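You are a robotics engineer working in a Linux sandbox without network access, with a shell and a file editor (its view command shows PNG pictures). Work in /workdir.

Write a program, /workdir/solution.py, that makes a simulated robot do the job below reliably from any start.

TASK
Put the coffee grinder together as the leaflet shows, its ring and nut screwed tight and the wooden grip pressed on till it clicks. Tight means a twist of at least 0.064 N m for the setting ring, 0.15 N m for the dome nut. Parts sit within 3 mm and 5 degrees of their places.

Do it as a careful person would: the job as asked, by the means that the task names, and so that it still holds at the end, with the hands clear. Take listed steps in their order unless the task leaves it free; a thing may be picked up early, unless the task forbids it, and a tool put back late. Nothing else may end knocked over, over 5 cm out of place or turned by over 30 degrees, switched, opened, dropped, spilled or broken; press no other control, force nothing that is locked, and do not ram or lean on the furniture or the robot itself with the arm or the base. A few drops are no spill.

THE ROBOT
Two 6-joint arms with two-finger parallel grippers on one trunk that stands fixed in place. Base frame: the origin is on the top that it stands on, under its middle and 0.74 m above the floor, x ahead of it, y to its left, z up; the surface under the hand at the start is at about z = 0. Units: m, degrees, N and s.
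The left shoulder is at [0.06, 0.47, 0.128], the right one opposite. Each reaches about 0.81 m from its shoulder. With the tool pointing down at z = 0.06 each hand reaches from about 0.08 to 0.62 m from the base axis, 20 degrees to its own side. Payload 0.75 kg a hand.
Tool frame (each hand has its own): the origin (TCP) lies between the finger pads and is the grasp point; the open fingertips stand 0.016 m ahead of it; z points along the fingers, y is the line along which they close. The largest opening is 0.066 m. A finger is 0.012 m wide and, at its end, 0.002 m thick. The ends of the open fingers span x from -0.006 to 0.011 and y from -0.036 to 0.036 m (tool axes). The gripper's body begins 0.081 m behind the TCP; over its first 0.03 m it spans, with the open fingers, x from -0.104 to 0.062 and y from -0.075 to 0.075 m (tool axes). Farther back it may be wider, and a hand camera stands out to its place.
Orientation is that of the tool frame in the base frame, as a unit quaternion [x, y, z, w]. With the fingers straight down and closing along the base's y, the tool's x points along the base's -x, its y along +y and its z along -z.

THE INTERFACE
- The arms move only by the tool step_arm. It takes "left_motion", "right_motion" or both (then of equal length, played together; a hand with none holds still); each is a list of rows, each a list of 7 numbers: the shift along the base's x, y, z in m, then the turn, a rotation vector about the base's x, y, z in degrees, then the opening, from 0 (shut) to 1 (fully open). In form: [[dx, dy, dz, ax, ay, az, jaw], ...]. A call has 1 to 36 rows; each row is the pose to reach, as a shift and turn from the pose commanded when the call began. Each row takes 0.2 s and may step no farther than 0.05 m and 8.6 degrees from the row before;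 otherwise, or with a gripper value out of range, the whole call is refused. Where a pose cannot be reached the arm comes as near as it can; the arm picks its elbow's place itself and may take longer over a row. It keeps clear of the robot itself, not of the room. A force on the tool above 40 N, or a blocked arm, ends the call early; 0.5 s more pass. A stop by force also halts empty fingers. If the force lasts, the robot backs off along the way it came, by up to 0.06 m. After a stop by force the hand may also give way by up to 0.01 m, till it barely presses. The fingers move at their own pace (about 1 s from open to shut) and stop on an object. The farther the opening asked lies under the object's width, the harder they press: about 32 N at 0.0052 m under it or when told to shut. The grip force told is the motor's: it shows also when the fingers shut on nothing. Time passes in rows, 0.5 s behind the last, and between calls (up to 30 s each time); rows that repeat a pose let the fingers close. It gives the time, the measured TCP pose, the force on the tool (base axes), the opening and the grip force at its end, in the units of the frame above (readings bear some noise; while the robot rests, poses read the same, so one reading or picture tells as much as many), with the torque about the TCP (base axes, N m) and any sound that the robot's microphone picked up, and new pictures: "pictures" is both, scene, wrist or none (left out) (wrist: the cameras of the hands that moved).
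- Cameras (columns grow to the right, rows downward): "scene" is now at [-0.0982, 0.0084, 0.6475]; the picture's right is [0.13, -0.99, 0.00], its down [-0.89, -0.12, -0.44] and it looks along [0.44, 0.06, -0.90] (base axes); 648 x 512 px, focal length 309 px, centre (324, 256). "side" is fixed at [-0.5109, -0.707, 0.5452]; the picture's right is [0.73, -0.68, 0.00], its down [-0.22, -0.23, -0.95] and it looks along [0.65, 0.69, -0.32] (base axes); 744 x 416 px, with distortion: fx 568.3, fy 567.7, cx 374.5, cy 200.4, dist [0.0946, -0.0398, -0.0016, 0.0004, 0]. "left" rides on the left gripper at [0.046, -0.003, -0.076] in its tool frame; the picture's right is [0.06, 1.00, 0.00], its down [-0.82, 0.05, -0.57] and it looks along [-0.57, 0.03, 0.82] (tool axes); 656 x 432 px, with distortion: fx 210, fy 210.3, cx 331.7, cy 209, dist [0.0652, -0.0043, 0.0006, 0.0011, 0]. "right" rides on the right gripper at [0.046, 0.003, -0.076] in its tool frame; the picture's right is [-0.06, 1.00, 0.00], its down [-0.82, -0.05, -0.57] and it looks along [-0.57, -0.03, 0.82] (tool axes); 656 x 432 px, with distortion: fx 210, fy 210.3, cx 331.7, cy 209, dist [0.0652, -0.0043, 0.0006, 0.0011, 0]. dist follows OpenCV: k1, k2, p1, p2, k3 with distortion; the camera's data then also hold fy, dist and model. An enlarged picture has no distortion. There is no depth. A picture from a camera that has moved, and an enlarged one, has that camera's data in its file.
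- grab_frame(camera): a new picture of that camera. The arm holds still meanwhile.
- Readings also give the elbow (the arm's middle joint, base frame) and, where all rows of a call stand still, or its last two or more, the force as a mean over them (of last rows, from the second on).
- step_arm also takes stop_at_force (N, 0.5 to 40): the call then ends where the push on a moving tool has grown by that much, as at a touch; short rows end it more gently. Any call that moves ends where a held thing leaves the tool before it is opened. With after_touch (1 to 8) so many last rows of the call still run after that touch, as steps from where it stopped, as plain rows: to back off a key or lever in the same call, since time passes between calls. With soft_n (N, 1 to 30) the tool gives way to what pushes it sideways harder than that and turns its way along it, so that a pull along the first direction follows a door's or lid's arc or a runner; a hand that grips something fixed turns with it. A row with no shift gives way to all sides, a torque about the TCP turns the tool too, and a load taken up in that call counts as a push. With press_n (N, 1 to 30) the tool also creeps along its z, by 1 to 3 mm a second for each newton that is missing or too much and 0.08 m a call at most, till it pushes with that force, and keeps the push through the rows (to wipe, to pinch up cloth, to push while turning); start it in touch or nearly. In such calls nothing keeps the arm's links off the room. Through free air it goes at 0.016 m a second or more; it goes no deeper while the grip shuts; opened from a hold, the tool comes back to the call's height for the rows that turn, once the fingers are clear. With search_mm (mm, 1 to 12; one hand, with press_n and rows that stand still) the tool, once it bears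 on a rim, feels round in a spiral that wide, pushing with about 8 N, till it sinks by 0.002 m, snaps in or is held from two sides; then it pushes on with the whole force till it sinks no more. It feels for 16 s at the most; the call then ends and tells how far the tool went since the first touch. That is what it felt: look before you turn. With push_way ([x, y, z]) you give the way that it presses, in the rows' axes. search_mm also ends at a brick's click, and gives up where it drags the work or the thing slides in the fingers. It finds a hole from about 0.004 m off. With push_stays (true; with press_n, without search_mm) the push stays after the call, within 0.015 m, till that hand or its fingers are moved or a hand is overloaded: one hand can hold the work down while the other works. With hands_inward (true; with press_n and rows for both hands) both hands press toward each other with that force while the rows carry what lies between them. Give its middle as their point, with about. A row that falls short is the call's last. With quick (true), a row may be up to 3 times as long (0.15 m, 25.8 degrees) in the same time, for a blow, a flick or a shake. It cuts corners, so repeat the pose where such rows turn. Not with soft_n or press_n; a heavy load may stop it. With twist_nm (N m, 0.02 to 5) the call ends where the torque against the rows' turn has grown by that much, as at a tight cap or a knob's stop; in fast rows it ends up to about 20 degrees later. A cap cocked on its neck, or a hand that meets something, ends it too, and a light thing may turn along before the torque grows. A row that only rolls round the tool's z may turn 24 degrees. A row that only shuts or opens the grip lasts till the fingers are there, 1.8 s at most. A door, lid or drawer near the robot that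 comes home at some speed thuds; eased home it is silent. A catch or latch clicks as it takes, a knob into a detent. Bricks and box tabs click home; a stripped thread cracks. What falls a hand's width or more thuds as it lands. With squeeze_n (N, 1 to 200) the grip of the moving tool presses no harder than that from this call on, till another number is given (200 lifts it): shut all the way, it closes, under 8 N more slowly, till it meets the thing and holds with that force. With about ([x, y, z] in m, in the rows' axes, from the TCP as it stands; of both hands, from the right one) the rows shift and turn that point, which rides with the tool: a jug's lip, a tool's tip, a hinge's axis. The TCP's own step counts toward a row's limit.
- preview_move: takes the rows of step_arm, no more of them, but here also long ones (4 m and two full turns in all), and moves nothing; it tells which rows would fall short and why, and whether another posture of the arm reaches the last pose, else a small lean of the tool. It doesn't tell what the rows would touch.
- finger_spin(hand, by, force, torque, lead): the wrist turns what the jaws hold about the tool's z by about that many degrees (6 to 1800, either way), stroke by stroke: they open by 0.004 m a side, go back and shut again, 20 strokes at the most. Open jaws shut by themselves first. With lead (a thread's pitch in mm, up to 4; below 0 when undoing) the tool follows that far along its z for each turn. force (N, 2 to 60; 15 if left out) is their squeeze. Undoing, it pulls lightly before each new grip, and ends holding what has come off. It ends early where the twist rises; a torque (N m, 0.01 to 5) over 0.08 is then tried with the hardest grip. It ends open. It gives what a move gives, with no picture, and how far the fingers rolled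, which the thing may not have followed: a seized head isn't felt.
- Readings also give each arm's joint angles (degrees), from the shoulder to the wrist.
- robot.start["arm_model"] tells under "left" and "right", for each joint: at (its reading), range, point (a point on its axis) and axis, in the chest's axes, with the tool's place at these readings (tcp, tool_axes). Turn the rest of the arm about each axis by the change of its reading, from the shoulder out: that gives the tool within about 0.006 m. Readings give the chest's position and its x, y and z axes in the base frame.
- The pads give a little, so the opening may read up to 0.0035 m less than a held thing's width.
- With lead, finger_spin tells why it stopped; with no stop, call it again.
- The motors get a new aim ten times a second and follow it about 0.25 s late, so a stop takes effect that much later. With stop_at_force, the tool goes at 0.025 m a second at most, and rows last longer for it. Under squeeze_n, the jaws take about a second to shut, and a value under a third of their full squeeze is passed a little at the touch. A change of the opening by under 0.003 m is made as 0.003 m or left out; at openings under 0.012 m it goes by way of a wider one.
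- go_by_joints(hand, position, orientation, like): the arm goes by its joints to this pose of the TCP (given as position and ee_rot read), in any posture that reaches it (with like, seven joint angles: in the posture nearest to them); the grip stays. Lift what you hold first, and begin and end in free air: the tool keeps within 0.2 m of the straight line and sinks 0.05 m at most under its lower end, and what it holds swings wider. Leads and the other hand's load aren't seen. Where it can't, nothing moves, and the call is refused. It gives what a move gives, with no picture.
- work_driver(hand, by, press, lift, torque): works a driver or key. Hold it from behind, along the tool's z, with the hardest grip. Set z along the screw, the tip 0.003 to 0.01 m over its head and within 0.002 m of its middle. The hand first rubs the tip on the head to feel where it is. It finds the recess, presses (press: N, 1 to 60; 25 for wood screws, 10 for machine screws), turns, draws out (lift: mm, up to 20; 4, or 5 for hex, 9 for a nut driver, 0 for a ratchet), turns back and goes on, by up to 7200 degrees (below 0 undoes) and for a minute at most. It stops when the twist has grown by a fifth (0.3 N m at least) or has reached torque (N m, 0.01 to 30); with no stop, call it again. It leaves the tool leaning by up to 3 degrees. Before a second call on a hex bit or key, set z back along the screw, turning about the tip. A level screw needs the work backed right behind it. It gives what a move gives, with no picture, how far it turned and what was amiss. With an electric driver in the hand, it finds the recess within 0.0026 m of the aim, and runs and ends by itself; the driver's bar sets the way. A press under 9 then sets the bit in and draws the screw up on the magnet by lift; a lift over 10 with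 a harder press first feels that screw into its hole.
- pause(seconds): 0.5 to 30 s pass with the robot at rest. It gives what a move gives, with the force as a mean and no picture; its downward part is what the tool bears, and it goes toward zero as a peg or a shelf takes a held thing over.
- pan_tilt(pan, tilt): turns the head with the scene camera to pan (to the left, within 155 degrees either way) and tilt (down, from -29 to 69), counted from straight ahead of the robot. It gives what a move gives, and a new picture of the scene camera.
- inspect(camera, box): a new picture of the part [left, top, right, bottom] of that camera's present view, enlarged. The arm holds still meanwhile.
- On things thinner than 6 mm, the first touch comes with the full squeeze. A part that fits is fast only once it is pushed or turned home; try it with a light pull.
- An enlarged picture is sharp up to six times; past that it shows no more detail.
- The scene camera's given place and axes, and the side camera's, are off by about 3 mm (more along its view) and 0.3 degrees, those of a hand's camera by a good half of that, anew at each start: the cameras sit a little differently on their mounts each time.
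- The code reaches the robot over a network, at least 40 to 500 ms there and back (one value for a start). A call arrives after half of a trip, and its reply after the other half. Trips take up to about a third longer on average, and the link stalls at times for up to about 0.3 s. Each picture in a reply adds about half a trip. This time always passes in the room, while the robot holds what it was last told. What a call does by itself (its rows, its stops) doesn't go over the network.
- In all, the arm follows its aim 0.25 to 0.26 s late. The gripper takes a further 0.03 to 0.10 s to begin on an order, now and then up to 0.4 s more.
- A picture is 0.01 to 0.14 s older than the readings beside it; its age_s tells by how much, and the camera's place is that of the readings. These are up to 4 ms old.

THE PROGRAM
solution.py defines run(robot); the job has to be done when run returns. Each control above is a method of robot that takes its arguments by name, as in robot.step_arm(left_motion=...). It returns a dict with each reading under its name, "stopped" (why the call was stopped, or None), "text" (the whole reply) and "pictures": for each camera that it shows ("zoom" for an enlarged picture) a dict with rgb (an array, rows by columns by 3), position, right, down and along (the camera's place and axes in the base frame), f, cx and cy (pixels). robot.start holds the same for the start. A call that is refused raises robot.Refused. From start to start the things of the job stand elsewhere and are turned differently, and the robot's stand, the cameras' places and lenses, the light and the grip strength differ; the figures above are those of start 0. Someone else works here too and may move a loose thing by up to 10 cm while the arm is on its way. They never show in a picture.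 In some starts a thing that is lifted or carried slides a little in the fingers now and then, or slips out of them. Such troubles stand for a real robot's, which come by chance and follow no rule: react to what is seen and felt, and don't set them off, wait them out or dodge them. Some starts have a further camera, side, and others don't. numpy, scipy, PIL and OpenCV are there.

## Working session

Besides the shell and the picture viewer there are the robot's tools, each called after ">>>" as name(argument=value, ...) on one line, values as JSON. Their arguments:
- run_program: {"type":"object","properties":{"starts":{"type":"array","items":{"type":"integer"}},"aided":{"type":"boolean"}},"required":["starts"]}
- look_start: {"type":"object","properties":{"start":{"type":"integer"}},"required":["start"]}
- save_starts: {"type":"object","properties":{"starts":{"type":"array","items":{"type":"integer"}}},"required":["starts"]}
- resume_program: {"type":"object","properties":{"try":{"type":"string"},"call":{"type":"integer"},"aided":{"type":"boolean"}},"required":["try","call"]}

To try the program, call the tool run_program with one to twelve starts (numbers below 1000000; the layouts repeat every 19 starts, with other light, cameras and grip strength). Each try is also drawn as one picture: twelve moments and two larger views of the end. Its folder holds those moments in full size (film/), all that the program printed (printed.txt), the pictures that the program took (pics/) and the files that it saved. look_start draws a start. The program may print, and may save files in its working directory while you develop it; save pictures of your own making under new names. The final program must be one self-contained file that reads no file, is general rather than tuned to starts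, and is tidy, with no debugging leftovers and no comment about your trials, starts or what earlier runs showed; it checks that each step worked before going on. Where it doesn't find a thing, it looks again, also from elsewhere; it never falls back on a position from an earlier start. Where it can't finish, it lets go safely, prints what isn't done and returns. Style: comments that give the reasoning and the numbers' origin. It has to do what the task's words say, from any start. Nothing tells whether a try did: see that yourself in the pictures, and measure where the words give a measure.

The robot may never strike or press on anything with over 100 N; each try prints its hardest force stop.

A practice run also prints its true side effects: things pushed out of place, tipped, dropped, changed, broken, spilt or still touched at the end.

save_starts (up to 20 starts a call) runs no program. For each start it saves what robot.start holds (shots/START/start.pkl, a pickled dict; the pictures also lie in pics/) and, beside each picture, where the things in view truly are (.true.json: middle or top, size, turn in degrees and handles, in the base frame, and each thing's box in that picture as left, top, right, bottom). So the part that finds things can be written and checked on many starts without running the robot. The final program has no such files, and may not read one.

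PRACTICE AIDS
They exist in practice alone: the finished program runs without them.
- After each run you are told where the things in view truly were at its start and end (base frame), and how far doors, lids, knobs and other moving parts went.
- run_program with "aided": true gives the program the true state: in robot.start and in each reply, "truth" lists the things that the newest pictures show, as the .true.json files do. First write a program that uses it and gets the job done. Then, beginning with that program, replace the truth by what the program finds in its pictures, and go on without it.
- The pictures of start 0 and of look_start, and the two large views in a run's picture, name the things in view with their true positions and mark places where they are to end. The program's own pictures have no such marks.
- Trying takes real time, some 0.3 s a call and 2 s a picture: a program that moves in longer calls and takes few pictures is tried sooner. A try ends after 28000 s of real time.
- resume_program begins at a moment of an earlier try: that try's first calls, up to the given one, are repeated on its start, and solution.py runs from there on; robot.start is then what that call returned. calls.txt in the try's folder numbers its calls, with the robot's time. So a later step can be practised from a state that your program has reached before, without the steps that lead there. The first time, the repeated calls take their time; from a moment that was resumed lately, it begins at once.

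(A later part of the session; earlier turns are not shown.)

View /workdir/pics/a.png

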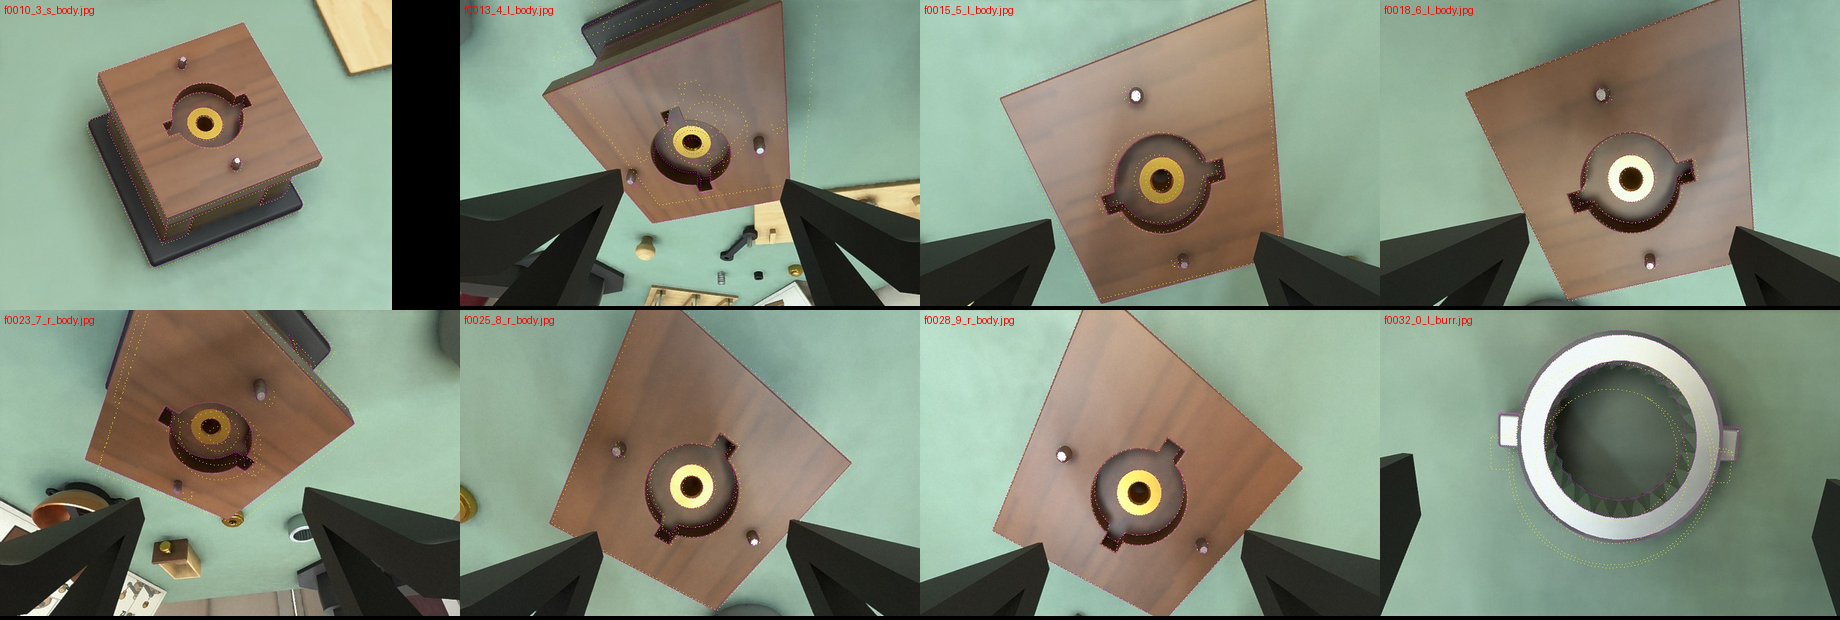

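```bash
cd /workdir; ls; ls dev dev/src; wc -l dev/src/* dev/x2.py dev/hooks.py; cat dev/src/10_geo.py dev/src/20_vis.py
```

```text
dev
pics
runs
shots
solution.py
start0
dev:
a1.py
a4.py
a5.py
a6.py
a7.py
an3.py
build.py
data.py
e1.py
e2.py
e3.py
e4.py
e5.py
e6.py
ffit.py
geo.py
hooks.py
kin1.py
kin2.pkl
kin2.py
kin3.py
lay.py
lg.sh
nfit.py
parts0.py
sfit.py
sh.py
src
t1.py
vis.py
x1.py
x2.py
x3.py
xlib.py

dev/src:
10_geo.py
20_vis.py
30_parts.py
40_belief.py
50_arm.py
60_cell.py
70_hands.py
   98 dev/src/10_geo.py
  275 dev/src/20_vis.py
  129 dev/src/30_parts.py
   71 dev/src/40_belief.py
  273 dev/src/50_arm.py
  208 dev/src/60_cell.py
   62 dev/src/70_hands.py
  105 dev/x2.py
   93 dev/hooks.py
 1314 total
import copy
import functools
import itertools

import numpy as np
import cv2
from scipy.spatial.transform import Rotation

rad, deg, norm = np.radians, np.degrees, np.linalg.norm
MM = 0.001
UP = np.array([0.0, 0.0, 1.0])


# ---------------------------------------------------------------------------------------------
# Poses, as 4 x 4 matrices
# ---------------------------------------------------------------------------------------------

def rot(vector):
    return cv2.Rodrigues(np.asarray(vector, float))[0]


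def rotvec(matrix):
    sine = np.array([matrix[2, 1] - matrix[1, 2], matrix[0, 2] - matrix[2, 0], matrix[1, 0] - matrix[0, 1]]) / 2
    if np.trace(matrix[:3, :3]) > 2.999:  # the filter asks for very many tiny turns
        return sine
    return Rotation.from_matrix(matrix[:3, :3]).as_rotvec()


def pose(position=(0, 0, 0), axes=None):
    out = np.eye(4)
    out[:3, 3] = position
    if axes is not None:
        out[:3, :3] = axes
    return out


def rx(angle):
    c, s = np.cos(angle), np.sin(angle)
    return np.array([[1, 0, 0], [0, c, -s], [0, s, c]])


def ry(angle):
    c, s = np.cos(angle), np.sin(angle)
    return np.array([[c, 0, s], [0, 1, 0], [-s, 0, c]])


def rz(angle):
    c, s = np.cos(angle), np.sin(angle)
    return np.array([[c, -s, 0], [s, c, 0], [0, 0, 1]])


def inv(frame):
    return pose(-frame[:3, :3].T @ frame[:3, 3], frame[:3, :3].T)


def apply(frame, points):
    return np.asarray(points, float) @ frame[:3, :3].T + frame[:3, 3]


def shifted(frame, shift):
    return pose(frame[:3, 3] + shift, frame[:3, :3])


def nudged(frame, step, about=None):
    """The frame after a shift step[:3] and a turn step[3:] about a point (its origin if none is given)."""
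    about = frame[:3, 3] if about is None else about
    turn = rot(step[3:])
    return pose(turn @ (frame[:3, 3] - about) + about + step[:3], turn @ frame[:3, :3])


def gap(start, end):
    """The step that takes one frame to another, in the form that nudged() takes."""
    return np.r_[end[:3, 3] - start[:3, 3], rotvec(end[:3, :3] @ start[:3, :3].T)]


def wrap(angle, period=2 * np.pi):
    return (angle + period / 2) % period - period / 2


def unit(vector):
    return np.asarray(vector, float) / (norm(vector, axis=-1, keepdims=True) + 1e-12)


def bearing(vector):
    return np.arctan2(vector[1], vector[0])


def yaw_of(frame):
    return bearing(frame[:3, 0])


def lean_of(frame):
    return np.arccos(np.clip(frame[2, 2], -1, 1))


def turn_between(a, b):
    """The shortest rotation that takes the direction a to the direction b."""
    return rot(unit(np.cross(a, b)) * np.arctan2(norm(np.cross(a, b)), np.dot(a, b)))
# ---------------------------------------------------------------------------------------------
# Shapes. Each solid is a stack of closed contours (mm) with equally many corners.
# ---------------------------------------------------------------------------------------------

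def circle(radius, z, n=40):
    # The corners stand a little proud, so that the polygon's mean radius is the true one.
    angle = np.arange(n) * 2 * np.pi / n
    radius = radius * (1 + (np.pi / n) ** 2 / 3)
    return np.column_stack([radius * np.cos(angle), radius * np.sin(angle), np.full(n, z)])


def lathe(profile, at=(0, 0, 0), n=40, axes=np.eye(3)):
    """A turned solid; the profile of (radius, z) runs outward, up and back in."""
    return np.array([circle(r, z, n) for r, z in profile]) @ axes.T + at


def level(outline, z):
    return np.column_stack([outline, np.full(len(outline), z)])


def slab(x0, x1, y0, y1, z0, z1, bevel=0.0):
    def outline(inset):
        return np.array([(x0 + inset, y0 + inset), (x1 - inset, y0 + inset), (x1 - inset, y1 - inset), (x0 + inset, y1 - inset)])
    middle = np.tile([(x0 + x1) / 2, (y0 + y1) / 2], (4, 1))
    sides = [(0, z0), (0, z1 - bevel), (bevel, z1)] if bevel else [(0, z0), (0, z1)]
    return np.array([level(middle, z0)] + [level(outline(i), z) for i, z in sides] + [level(middle, z1)])


def onto_square(outline, half):
    """For each corner of an outline the point of a square on the same ray from the middle."""
    return outline * half / np.abs(outline).max(axis=1, keepdims=True)


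class Shape:
    """A mesh that knows which of its edges show in a picture."""

    def __init__(self, *solids):
        corners, quads, edges, sides, self.solid_of = [], [], [], [], []
        v0 = f0 = 0
        for k, solid in enumerate(solids):
            m, n = solid.shape[:2]
            v = v0 + np.arange(m * n).reshape(m, n)
            f = f0 + np.arange((m - 1) * n).reshape(m - 1, n)
            w = np.roll(v, -1, axis=1)
            corners.append(solid.reshape(-1, 3) * MM)
            quads.append(np.stack([v[:-1], w[:-1], w[1:], v[1:]], -1).reshape(-1, 4))
            around = np.r_[f[-1:], f, f[:1]] if np.allclose(solid[0], solid[-1]) else np.r_[f[:1], f, f[-1:]]
            edges += [np.stack([v[:-1], v[1:]], -1).reshape(-1, 2), np.stack([v[:-1], w[:-1]], -1).reshape(-1, 2)]
            sides += [np.stack([f, np.roll(f, 1, axis=1)], -1).reshape(-1, 2), np.stack([around[:-2], around[1:-1]], -1).reshape(-1, 2)]
            v0, f0 = v0 + m * n, f0 + (m - 1) * n
        self.corners, quads = np.concatenate(corners), np.concatenate(quads)
        edges, sides = np.concatenate(edges), np.concatenate(sides)
        q = self.corners[quads]
        across = np.cross(q[:, 2] - q[:, 0], q[:, 3] - q[:, 1])
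        self.normals = unit(across * 1e6)
        self.offsets = np.sum(self.normals * q.mean(axis=1), axis=1)
        keep = (norm(np.diff(self.corners[edges], axis=1)[:, 0], axis=1) > 1e-6) & (norm(across, axis=1)[sides] > 1e-12).all(axis=1)
        bend = np.sum(self.normals[sides[:, 0]] * self.normals[sides[:, 1]], axis=1)
        keep &= bend < 0.9999
        self.edges, self.sides, self.sharp = edges[keep], sides[keep], bend[keep] < np.cos(rad(38))
        triangles = np.r_[quads[:, [0, 1, 2]], quads[:, [0, 2, 3]]]
        t = self.corners[triangles]
        self.triangles = triangles[norm(np.cross(t[:, 1] - t[:, 0], t[:, 2] - t[:, 0]), axis=1) > 1e-12]
        low, high = self.corners.min(axis=0), self.corners.max(axis=0)
        self.middle, self.size = (low + high) / 2, high - low
        self.reach = norm(self.corners - self.middle, axis=1).max()

    def outline(self, eye, spacing):
        """Points on the creases and silhouettes that face the eye, and the edges' directions."""
        front = (self.normals @ eye > self.offsets)[self.sides]
        rim = front[:, 0] != front[:, 1]
        use = np.flatnonzero(rim | (front[:, 0] & self.sharp))
        a, b = self.corners[self.edges[use, 0]], self.corners[self.edges[use, 1]]
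        length = norm(b - a, axis=1) * norm(np.cross(unit(b - a), unit(a - eye)), axis=1)
        end = np.cumsum(length)
        at = np.arange(spacing / 2, end[-1], spacing)
        k = np.searchsorted(end, at)
        share = 1 - (end[k] - at) / length[k]
        self.picked = use[k], share
        outward = unit(self.normals[self.sides[use[k]]].sum(axis=1))
        return a[k] + share[:, None] * (b - a)[k], unit(b - a)[k], outward, rim[use[k]]

    def hides(self, eye, points):
        """Which points lie behind the shape, seen from the eye (all in the shape's frame)."""
        hidden = np.zeros(len(points), bool)
        rays, to_middle = points - eye, self.middle - eye
        near = np.flatnonzero(norm(np.cross(unit(rays), to_middle), axis=1) < self.reach)
        if not len(near):
            return hidden
        a, b, c = (self.corners - eye)[self.triangles].transpose(1, 0, 2)
        planes = np.array([np.cross(a, b), np.cross(b, c), np.cross(c, a)])
        volume = np.sum(planes[0] * c, axis=1)
        planes = (planes[:, volume < 0] / volume[volume < 0, None]).astype(np.float32)
        for chunk in np.array_split(near, 1 + len(near) // 200):
            # The ray as a mix of the corners' rays: no weight below zero means that it passes
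            # through the triangle, and a sum above one that it ends behind it.
            u, v, w = rays[chunk].astype(np.float32) @ planes.transpose(0, 2, 1)
            hidden[chunk] = ((np.minimum(np.minimum(u, v), w) >= 0) & (u + v + w > 1.0005)).any(axis=1)
        return hidden


class Picture:
    """A picture without distortion, its lens, and the camera's pose as the robot gives it."""

    def __init__(self, data):
        self.rgb = np.ascontiguousarray(data['rgb'])
        self.f = np.array([data['f'], data.get('fy', data['f'])], float)
        self.centre = np.array([data['cx'], data['cy']], float) - PIXEL_ORIGIN
        if 'dist' in data:
            lens = np.array([[self.f[0], 0, self.centre[0]], [0, self.f[1], self.centre[1]], [0, 0, 1]])
            self.rgb = cv2.undistort(self.rgb, lens, np.array(data['dist'], float))
        axes = np.column_stack([data['right'], data['down'], data['along']])
        self.pose = pose(data['position'], Rotation.from_matrix(axes).as_matrix())
        self.size = np.array(self.rgb.shape[1::-1])
        self._slopes, self._shrunk, self._maps = {}, {}, None

    def pixels(self, points):
        """Where points given in the camera's frame show."""
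        return points[..., :2] / np.maximum(points[..., 2:], 1e-4) * self.f + self.centre

    def inside(self, pixels, margin=0):
        return ((pixels >= margin) & (pixels <= self.size - 1 - margin)).all(axis=-1)

    def slopes(self, blur):
        """The colours' change per pixel along x and y. The root lifts dark edges to match bright ones."""
        if blur not in self._slopes:
            tone = cv2.GaussianBlur(np.sqrt(self.rgb.astype(np.float32) + 12), (0, 0), blur)
            self._slopes[blur] = [cv2.Scharr(tone, cv2.CV_32F, *axis) * (blur / 32) for axis in ((1, 0), (0, 1))]
        return self._slopes[blur]

    def edge_strength(self, pixels, normals, blur):
        """How sharply the colour changes across given lines at given pixels, less any change along them."""
        grid = pixels.astype(np.float32)
        gx, gy = (cv2.remap(g, grid[..., 0], grid[..., 1], cv2.INTER_LINEAR) for g in self.slopes(blur))
        nx, ny = normals[:, None, :1].astype(np.float32), normals[:, None, 1:].astype(np.float32)
        return np.maximum(norm(gx * nx + gy * ny, axis=-1) - 1.5 * norm(gy * nx - gx * ny, axis=-1), 0)

    def shrunk(self, by):
        if by not in self._shrunk:
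            small = self._shrunk[by] = copy.copy(self)
            small.size, small.f, small.centre = self.size // by, self.f / by, (self.centre + 0.5) / by - 0.5
            small.rgb = cv2.resize(self.rgb[:small.size[1] * by, :small.size[0] * by], tuple(small.size), interpolation=cv2.INTER_AREA)
            small._slopes, small._shrunk, small._maps = {}, {}, None
        return self._shrunk[by]

    def edge_maps(self):
        """For eight directions, where an edge runs that way, spread by a pixel. The mean of the
        surroundings is taken off, so that print and wood grain don't fit everything."""
        if self._maps is None:
            gx, gy = self.slopes(0.8)
            xx, xy, yy = (np.sum(a * b, axis=2) for a, b in ((gx, gx), (gx, gy), (gy, gy)))
            self._maps = []
            for angle in np.arange(8) * np.pi / 8:
                c, s = np.cos(angle), np.sin(angle)
                across = np.maximum(c * c * xx + 2 * c * s * xy + s * s * yy, 0)
                strength = np.maximum(np.sqrt(across) - 1.3 * np.sqrt(np.maximum(xx + yy - across, 0)), 0)
                clear = strength / (strength + 2 * EDGE_FLOOR)
                clear = cv2.GaussianBlur(cv2.dilate(clear, np.ones((3, 3))), (0, 0), 0.6) + clear
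                self._maps.append((clear - 0.7 * cv2.blur(clear, (15, 15))).astype(np.float32))
            self._maps = np.array(self._maps)
        return self._maps


PIXEL_ORIGIN = 0.5


class Outline:
    """The points of a shape's edges that a camera can see. All poses are in the camera's frame."""

    def __init__(self, picture, shape, frame, others=(), step=4.0, most=500):
        self.picture = picture
        eye = inv(frame)[:3, 3]
        spacing = step * norm(shape.middle - eye) / picture.f[0]
        points, along, outward, rim = shape.outline(eye, spacing)
        self.picked = shape.picked
        seen = apply(frame, points)
        keep = np.flatnonzero(picture.inside(picture.pixels(seen), 3) & (seen[:, 2] > 0.01))
        keep = keep[::1 + len(keep) // (2 * most)]
        lifted = points + 0.12 * MM * outward
        keep = keep[~shape.hides(eye, lifted[keep])]
        self.whole = len(keep)
        for other, other_frame in others:
            back = inv(other_frame)
            keep = keep[~other.hides(back[:3, 3], apply(back @ frame, lifted[keep]))]
        self.keep = keep
        self.points, self.along, self.rim = points[keep], along[keep], rim[keep]

    def project(self, frame):
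        """The points in the camera's frame, their pixels and the edges' normals in the picture."""
        seen = apply(frame, self.points)
        pixels = self.picture.pixels(seen)
        tangent = unit(self.picture.pixels(seen + 1e-4 * self.along @ frame[:3, :3].T) - pixels)
        return seen, pixels, tangent[:, ::-1] * [-1, 1]

    def match(self, frame, radius, blur):
        """For each point the likeliest edge across it: how far off it lies, its weight, and how
        that distance changes as the point moves."""
        seen, pixels, normals = self.project(frame)
        offsets = np.linspace(-radius, radius, 2 * int(np.ceil(radius / max(0.5, blur / 2))) + 1)
        strength = self.picture.edge_strength(pixels[:, None] + offsets[:, None] * normals[:, None], normals, blur)
        before, here, after = strength[:, :-2], strength[:, 1:-1], strength[:, 2:]
        clear = here ** 2 / (here ** 2 + EDGE_FLOOR ** 2)
        merit = ((here > before) & (here >= after)) * clear * here ** 0.3 * np.exp(-2.5 * (offsets[1:-1] / radius) ** 2)
        rows, best = np.arange(len(pixels)), merit.argmax(axis=1)
        b, h, a = before[rows, best], here[rows, best], after[rows, best]
        distance = offsets[best + 1] + (offsets[1] - offsets[0]) * np.clip((a - b) / (2 * (2 * h - a - b) + 1e-9), -0.5, 0.5)
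        weight = clear[rows, best] * (merit[rows, best] > 0)
        flat = normals * self.picture.f / seen[:, 2:]
        gain = np.column_stack([flat, -np.sum(flat * seen[:, :2], axis=1) / seen[:, 2]])
        return seen, distance, weight, gain


EDGE_FLOOR = 0.12
SHAPE_ERROR = 0.2 * MM


def spread(shift, turn, axes=np.eye(3)):
    """A pose's covariance from its standard deviations (mm, degrees) along the given axes."""
    both = np.kron(np.eye(2), axes[:3, :3])
    return both @ np.diag(np.r_[np.ones(3) * shift * MM, np.ones(3) * rad(turn)] ** 2) @ both.T


def search(picture, shape, frames, radius, others=(), count=3):
    """Slides the outlines of the shape at the given poses over the picture, by up to the radius (m).
    Gives the best places as (score, pose)."""
    found = []
    for frame in frames:
        middle = apply(frame, shape.middle)
        scale = picture.f[0] / middle[2]
        small = picture.shrunk(int(max(1, min(scale * shape.reach / 22, scale * 1.5 * MM))))
        outline = Outline(small, shape, frame, others, step=1.5, most=120)
        if len(outline.points) < 12:
            continue
        _, pixels, normals = outline.project(frame)
        r = int(radius * small.f[0] / middle[2]) + 1
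        maps = np.pad(small.edge_maps(), ((0, 0), (r, r), (r, r)))
        bins = np.round(np.arctan2(normals[:, 1], normals[:, 0]) / (np.pi / 8)).astype(int) % 8
        score = np.zeros((2 * r + 1, 2 * r + 1), np.float32)
        for k, (u, v) in zip(bins, np.round(pixels).astype(int)):
            score += maps[k, v:v + 2 * r + 1, u:u + 2 * r + 1]
        rows, columns = np.nonzero(score == cv2.dilate(score, np.ones((5, 5))))
        for k in np.argsort(-score[rows, columns])[:count]:
            ray = middle / middle[2] + np.r_[(columns[k] - r, rows[k] - r) / small.f, 0]
            found.append((score[rows[k], columns[k]] / len(bins), shifted(frame, unit(ray) * norm(middle) - middle)))
    return sorted(found, key=lambda item: -item[0])[:count]


def refine(pictures, shape, frame, expected, doubt, others=(), slack=2 * MM):
    """Draws the shape's outline onto the edges in pictures taken from one place, from as far as the
    slack (m), while the expected pose pulls on it as its covariance says.
    Gives the pose, the share of the outline that lies on an edge, and what the pictures add to the
    inverse covariance."""
    prior = np.linalg.inv(doubt)
    scales = [p.f[0] / apply(frame, shape.middle)[2] for p in pictures]
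    while True:
        last = slack * max(scales) <= 2.5
        outlines = [Outline(p, shape, frame, others) for p in pictures]
        outlines = [(o, max(slack * scale, 2.5)) for o, scale in zip(outlines, scales) if len(o.points) > 8]
        if not outlines:
            return frame, 0.0, np.zeros((6, 6))
        for _ in range(3):
            told, pull, on_edge = np.zeros((6, 6)), np.zeros(6), []
            for outline, radius in outlines:
                seen, distance, weight, gain = outline.match(frame, radius, 0.8 if radius < 5 else 1.5 if radius < 12 else 3.0)
                slope = np.hstack([gain, np.cross(seen - frame[:3, 3], gain)])
                on_edge.append(weight * (np.abs(distance) < 1.5))
                # Neighbouring points err together, so a whole outline counts as some 40 readings.
                noise = (0.25 * radius) ** 2 + (SHAPE_ERROR * max(scales)) ** 2
                weight = weight / (1 + (distance / (0.3 * radius)) ** 2) / noise * min(1, 40 / len(weight))
                told += slope.T @ (weight[:, None] * slope)
                pull += slope.T @ (weight * distance)
            frame = nudged(frame, np.linalg.solve(told + prior, pull + prior @ gap(frame, expected)))
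        if last:
            return frame, np.concatenate(on_edge).mean(), told
        slack /= 2
```

```bash
cd /workdir; cat dev/src/30_parts.py dev/src/40_belief.py
```

```text
# ---------------------------------------------------------------------------------------------
# The parts. Sizes (mm) are measured from pictures; each part's origin is the middle of its foot.
# ---------------------------------------------------------------------------------------------

def body_solids():
    notch = np.arcsin(5 / 24)
    angles = np.r_[np.linspace(notch, np.pi / 4, 5), np.linspace(np.pi / 4, 3 * np.pi / 4, 13)[1:-1],
                   np.linspace(3 * np.pi / 4, np.pi - notch, 5)]
    half = np.r_[[(31, -5), (31, 5)], 24 * np.column_stack([np.cos(angles), np.sin(angles)])]
    pocket = np.r_[half, -half]
    edge = onto_square(pocket, 56)
    top = np.array([level(onto_square(pocket, 40), 75), level(edge, 75), level(edge, 88.8), level(pocket, 88.8),
                    level(pocket, 75), level(pocket * 0, 75)])
    rounded = np.array([(rz(k * np.pi / 2) @ ((57, 57, 0) + rz(angle) @ (3, 0, 0)))[:2] for k in range(4) for angle in rad([0, 30, 60, 90])])
    plate = np.array([level(rounded * half / 60, z) for half, z in
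                      ((0, 0), (57, 0), (58.5, 0.4), (59.6, 1.5), (60, 3), (60, 9), (59.6, 10.5), (58.5, 11.6), (57, 12), (0, 12))])
    pin = [(0, 88.8), (3, 88.8), (3, 95), (1.7, 98), (0, 98)]
    return [plate, top, slab(-48, -28.1, -48, 48, 12, 47.8), slab(28.1, 48, -48, 48, 12, 47.8), slab(-29, 29, 40, 47.9, 11, 49),
            slab(-48, 48, -48, 48, 47.8, 74.5), slab(-25, 25, -48.3, -47, 53.5, 69), lathe([(12, 75), (12, 75.2), (6.2, 75.2), (6.2, 75)], n=24),
            lathe(pin, (0, 40.1, 0), 12), lathe(pin, (0, -40.1, 0), 12)]


def drawer_solids():
    def wall(side, end):
        return np.array([(-26.85 + side, -29.6 + end), (26.85 - side, -29.6 + end), (26.85 - side, 56.6 - end), (-26.85 + side, 56.6 - end)])
    outer, inner = wall(0, 0), wall(3.3, 4.2)
    box = np.array([level(outer * 0, 0.4), level(outer, 0.4), level(outer, 33.8), level(inner, 33.8), level(inner, 3.2), level(inner * 0, 3.2)])
    knob = lathe([(0, 36.2), (3.8, 36.2), (3.8, 44.2), (8.6, 47.2), (8.6, 54.5), (5.6, 56.5), (0, 56.5)], (0, 0, 21.8), 20, rx(np.pi / 2))
    return [box, slab(-29.5, 29.5, -36.2, -29.6, 0, 40.4), knob]


def burr_solids():
    return [lathe([(16.9, 0), (22, 0), (23, 1), (23, 23), (22, 24), (16.9, 24), (16.9, 0)]),
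            slab(22, 29.4, -3.7, 3.7, 0.2, 8.3), slab(-29.4, -22, -3.7, 3.7, 0.2, 8.3)]


def shaft_solids():
    return [lathe([(0, 0), (4.5, 0), (4.5, 20), (14.85, 20), (14.85, 21.5), (8.5, 42), (4.95, 42), (4.95, 116), (3.95, 117), (0, 117)], n=24),
            slab(-3.4, 3.4, -3.4, 3.4, 117, 124), lathe([(0, 124), (2.95, 124), (2.95, 133), (1.95, 134), (0, 134)], n=20)]


def hopper_solids():
    eyelet = [(3.6, 0), (8, 0), (8, 2.6), (3.6, 2.6), (3.6, 0)]
    return [lathe([(24.1, 0), (28, 0), (28, 11), (37, 21.4), (46.9, 44), (46.9, 46), (45.1, 46), (35, 21.4), (24, 11), (24.1, 10), (24.1, 0)], n=48),
            lathe([(5.4, 32), (10.8, 32), (10.8, 52), (7.1, 52), (7.1, 60), (5.4, 60), (5.4, 32)], n=28),
            slab(9, 43.4, -4.8, 4.8, 38.6, 44.8), slab(-43.4, -9, -4.8, 4.8, 38.6, 44.8),
            lathe(eyelet, (0, 40, 0), 20), lathe(eyelet, (0, -40, 0), 20), slab(-5, 5, 26, 35, 0, 2.6), slab(-5, 5, -35, -26, 0, 2.6)]


def tube(inner, outer, height):
    return lathe([(inner, 0), (outer, 0), (outer, height), (inner, height), (inner, 0)], n=32)


def crank_solids():
    hub = circle(12, 0, 32)[:, :2]
    hole = onto_square(hub, 3.9)
    return [np.array([level(hole, 0), level(hub, 0), level(hub, 8), level(hole, 8), level(hole, 0)]), slab(10, 76, -5.5, 5.5, 0.3, 7.8),
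            lathe([(0, 0), (10.8, 0), (10.8, 7.9), (0, 7.9)], (85, 0, 0), 32),
            lathe([(0, 7.9), (3.4, 7.9), (3.4, 23.3), (2.4, 24.8), (0, 24.8)], (85, 0, 0), 16)]


def board_solids():
    return [slab(-54.8, 54.8, -109.7, 109.7, 0, 8), lathe([(0, 8), (14.7, 8), (14.7, 28), (0, 28)], (25, 80, 0), 24),
            lathe([(0, 8), (4.3, 8), (4.3, 20), (0, 20)], (-30, 80, 0), 16), slab(10, 40, -7, 1, 8, 16), slab(10, 40, -84, -76, 8, 16)]


def post(radius, z0, z1, x=0, y=0):
    """Obstacles are upright blocks with rounded corners: middle, half size and the corners' radius."""
    return np.array([x, y, (z0 + z1) / 2, radius, radius, (z1 - z0) / 2, radius]) * MM


def block(x0, x1, y0, y1, z0, z1):
    return np.array([(x0 + x1) / 2, (y0 + y1) / 2, (z0 + z1) / 2, (x1 - x0) / 2, (y1 - y0) / 2, (z1 - z0) / 2, 0]) * MM


class Part:
    """A thing's look and bulk, and how it is held: the point that comes between the fingertips, its
    width there, and the ways that the hand may face (degrees from the part's x; any, if none are given)."""

    def __init__(self, name, solids, blocks, hold=(0, 0, 0), width=0, facings=None, repeats=0):
        self.name, self.shape, self.blocks = name, Shape(*solids), np.array(blocks)
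        self.hold, self.width, self.facings = np.array(hold) * MM, width * MM, facings
        self.repeats = repeats  # how often it looks the same in one turn; 0 for a round part
        corners = np.unique(np.round(self.shape.corners / (4 * MM)), axis=0, return_index=True)[1]
        self.hull = self.shape.corners[corners[::1 + len(corners) // 120]]

    def __repr__(self):
        return self.name


BODY = Part('grinder body', body_solids(), [block(-60, 60, -60, 60, 0, 12), block(-56, 56, -56, 56, 0, 89), post(3, 89, 98, y=40), post(3, 89, 98, y=-40)],
            repeats=1)
DRAWER = Part('grounds drawer', drawer_solids(), [block(-27, 27, -30, 57, 0, 34), block(-30, 30, -36, -30, 0, 41), block(-9, 9, -57, -36, 13, 31)],
              (0, -6, 23), 53.7, (90, -90), repeats=1)
BURR = Part('ring burr', burr_solids(), [post(23, 0, 24), block(-29.5, 29.5, -4, 4, 0, 8.5)], (0, 0, 17.5), 46, repeats=2)
SHAFT = Part('burr shaft', shaft_solids(), [post(5, 0, 134), post(15, 20, 42)], (0, 0, 100), 10, repeats=4)
SPRING = Part('spring', [tube(6.4, 7.8, 23.5)], [post(8, 0, 24)], (0, 0, 16), 16)
HOPPER = Part('copper hopper', hopper_solids(), [post(47, 0, 46), post(11, 32, 52), post(7, 52, 60)], (0, 0, 40), 21.6, (0, 180), repeats=2)
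RING = Part('setting ring', [lathe([(7.5, 0), (15.5, 0), (15.5, 10.2), (12.9, 10.2), (12.9, 13), (5.95, 13), (5.95, 10.5), (7.5, 10), (7.5, 0)], n=32)],
            [post(15.5, 0, 13)], (0, 0, 3), 31)
WASHER = Part('star washer', [tube(5.96, 11.3, 4)] + [slab(11, 14.1, -1.66, 1.66, 0, 4) @ rz(k * np.pi / 4).T for k in range(8)],
              [post(14.2, 0, 4)], (0, 0, 0.5), 27, np.arange(8) * 45 + 22.5, repeats=8)
SPACER = Part('spacer', [lathe([(6.3, 0), (8.95, 0), (8.95, 12.1), (8.55, 12.5), (6.3, 12.5), (5.5, 11.7), (5.5, 0.8), (6.3, 0)], n=32)],
              [post(9, 0, 13)], (0, 0, 4), 18)
CRANK = Part('crank', crank_solids(), [post(12, 0, 8), block(0, 85, -5.5, 5.5, 0, 8), post(11, 0, 8, x=85), post(3.5, 8, 25, x=85)],
             (28, 0, 2.5), 11, (0, 180), repeats=1)
NUT = Part('dome nut', [lathe([(0, 0), (12.8, 0), (12.8, 10), (11.3, 10.5), (9.8, 11), (9, 14), (6, 17.3), (0, 19)], n=32)],
           [post(13, 0, 19)], (0, 0, 3), 25.6)
GRIP = Part('wooden grip', [lathe([(0, 0), (9, 0), (8.7, 10), (15.1, 19.5), (15.1, 28), (11, 34), (6, 36), (0, 36)], n=32)],
            [post(9, 0, 12), post(15.5, 12, 36)], (0, 0, 20), 30.2)
BOARD = Part('parts board', board_solids(), [block(-55, 55, -110, 110, 0, 8), post(15, 8, 29, 25, 80), post(4.5, 8, 24, -30, 80), post(8, 8, 18, -30, 20),
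                                             post(4.5, 8, 28, -30, 20), block(10, 40, -7, 1, 8, 16), block(10, 40, -84, -76, 8, 16)], repeats=1)
LEAFLET = Part('grinder leaflet', [slab(-210, 210, -96, 96, 0, 265)], [block(-210, 210, -96, 96, 0, 265)], repeats=1)
PARTS = [BODY, DRAWER, BURR, SHAFT, SPRING, HOPPER, RING, WASHER, SPACER, CRANK, NUT, GRIP]


def finger_section(z, opening):
    """A finger's cross section (mm, tool frame). It is a wedge, and its inner face falls back behind the tip."""
    back = 16 - z
    inner, outer = opening / MM / 2 + 0.1 * back, opening / MM / 2 + min(0.62 + 0.48 * back, 34)
    x0, x1 = -1.5 - 0.36 * back, 8.6 + 0.19 * back + 0.5 * max(back - 60, 0)
    return np.array([(x0, inner, z), (x1, inner, z), (x1, outer, z), (x0, outer, z)])


@functools.cache
def fingers(opening, length=90):
    sections = [finger_section(16 - back, opening) for back in sorted({length, min(length, 60), 0}, reverse=True)]
    solid = np.array(sections + [np.tile(sections[-1].mean(axis=0), (4, 1))])
    return Shape(solid, (solid * [1, -1, 1])[:, ::-1])
# ---------------------------------------------------------------------------------------------
# What is known, and how well
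# ---------------------------------------------------------------------------------------------

class Noting(dict):
    """Values that note which of them are read."""

    def __init__(self, values):
        super().__init__(values)
        self.read = set()

    def __getitem__(self, key):
        self.read.add(key)
        return super().__getitem__(key)


class Belief:
    """An extended Kalman filter over named poses and six-vectors. The parts, the cameras' mounts and
    the arms' errors are all in it, so each picture of a part also calibrates the arm that took it."""

    def __init__(self):
        self.values, self.slots, self.cov = {}, {}, np.zeros((0, 0))

    def put(self, key, value, cov):
        if key not in self.slots:
            self.slots[key] = slice(len(self.cov), len(self.cov) + 6)
            self.cov = np.pad(self.cov, (0, 6))
        slot = self.slots[key]
        self.values[key] = value
        self.cov[slot, :] = self.cov[:, slot] = 0
        self.cov[slot, slot] = cov

    def loosen(self, key, cov):
        self.cov[self.slots[key], self.slots[key]] += cov

    @staticmethod
    def moved(value, step):
        return nudged(value, step) if value.ndim == 2 else value + step

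    def linear(self, function):
        """The pose that the function makes of the values, and how it changes with them."""
        values = Noting(self.values)
        frame, slope = function(values), np.zeros((6, len(self.cov)))
        for key in values.read:
            steps = [function({**self.values, key: self.moved(self.values[key], step)}) for step in np.eye(6) * 1e-4]
            slope[:, self.slots[key]] = np.transpose([gap(frame, step) for step in steps]) / 1e-4
        return frame, slope

    def expect(self, function):
        frame, slope = self.linear(function)
        return frame, slope @ self.cov @ slope.T

    def derive(self, key, function):
        """Replaces a pose by a function of the values, as when a part changes hands."""
        frame, slope = self.linear(function)
        slot, shared = self.slots[key], slope @ self.cov
        self.values[key] = frame
        self.cov[slot, :], self.cov[:, slot] = shared, shared.T
        self.cov[slot, slot] = shared @ slope.T

    def learn(self, function, seen, told, pull=np.zeros(6), slop=np.zeros((6, 6))):
        """Takes in that the function's pose is near the one seen, with the inverse covariance told.
        The pull is the likelihood's gradient there, and the slop what the function leaves out."""
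        before, change = self.values, np.zeros(len(self.cov))
        for _ in range(3):
            frame, slope = self.linear(function)
            gain = self.cov @ slope.T @ np.linalg.inv(np.eye(6) + told @ (slope @ self.cov @ slope.T + slop))
            change = gain @ (told @ (gap(frame, seen) + slope @ change) + pull)
            self.values = {key: self.moved(value, change[self.slots[key]]) for key, value in before.items()}
        self.cov = self.cov - gain @ told @ slope @ self.cov
        self.cov = (self.cov + self.cov.T) / 2
```

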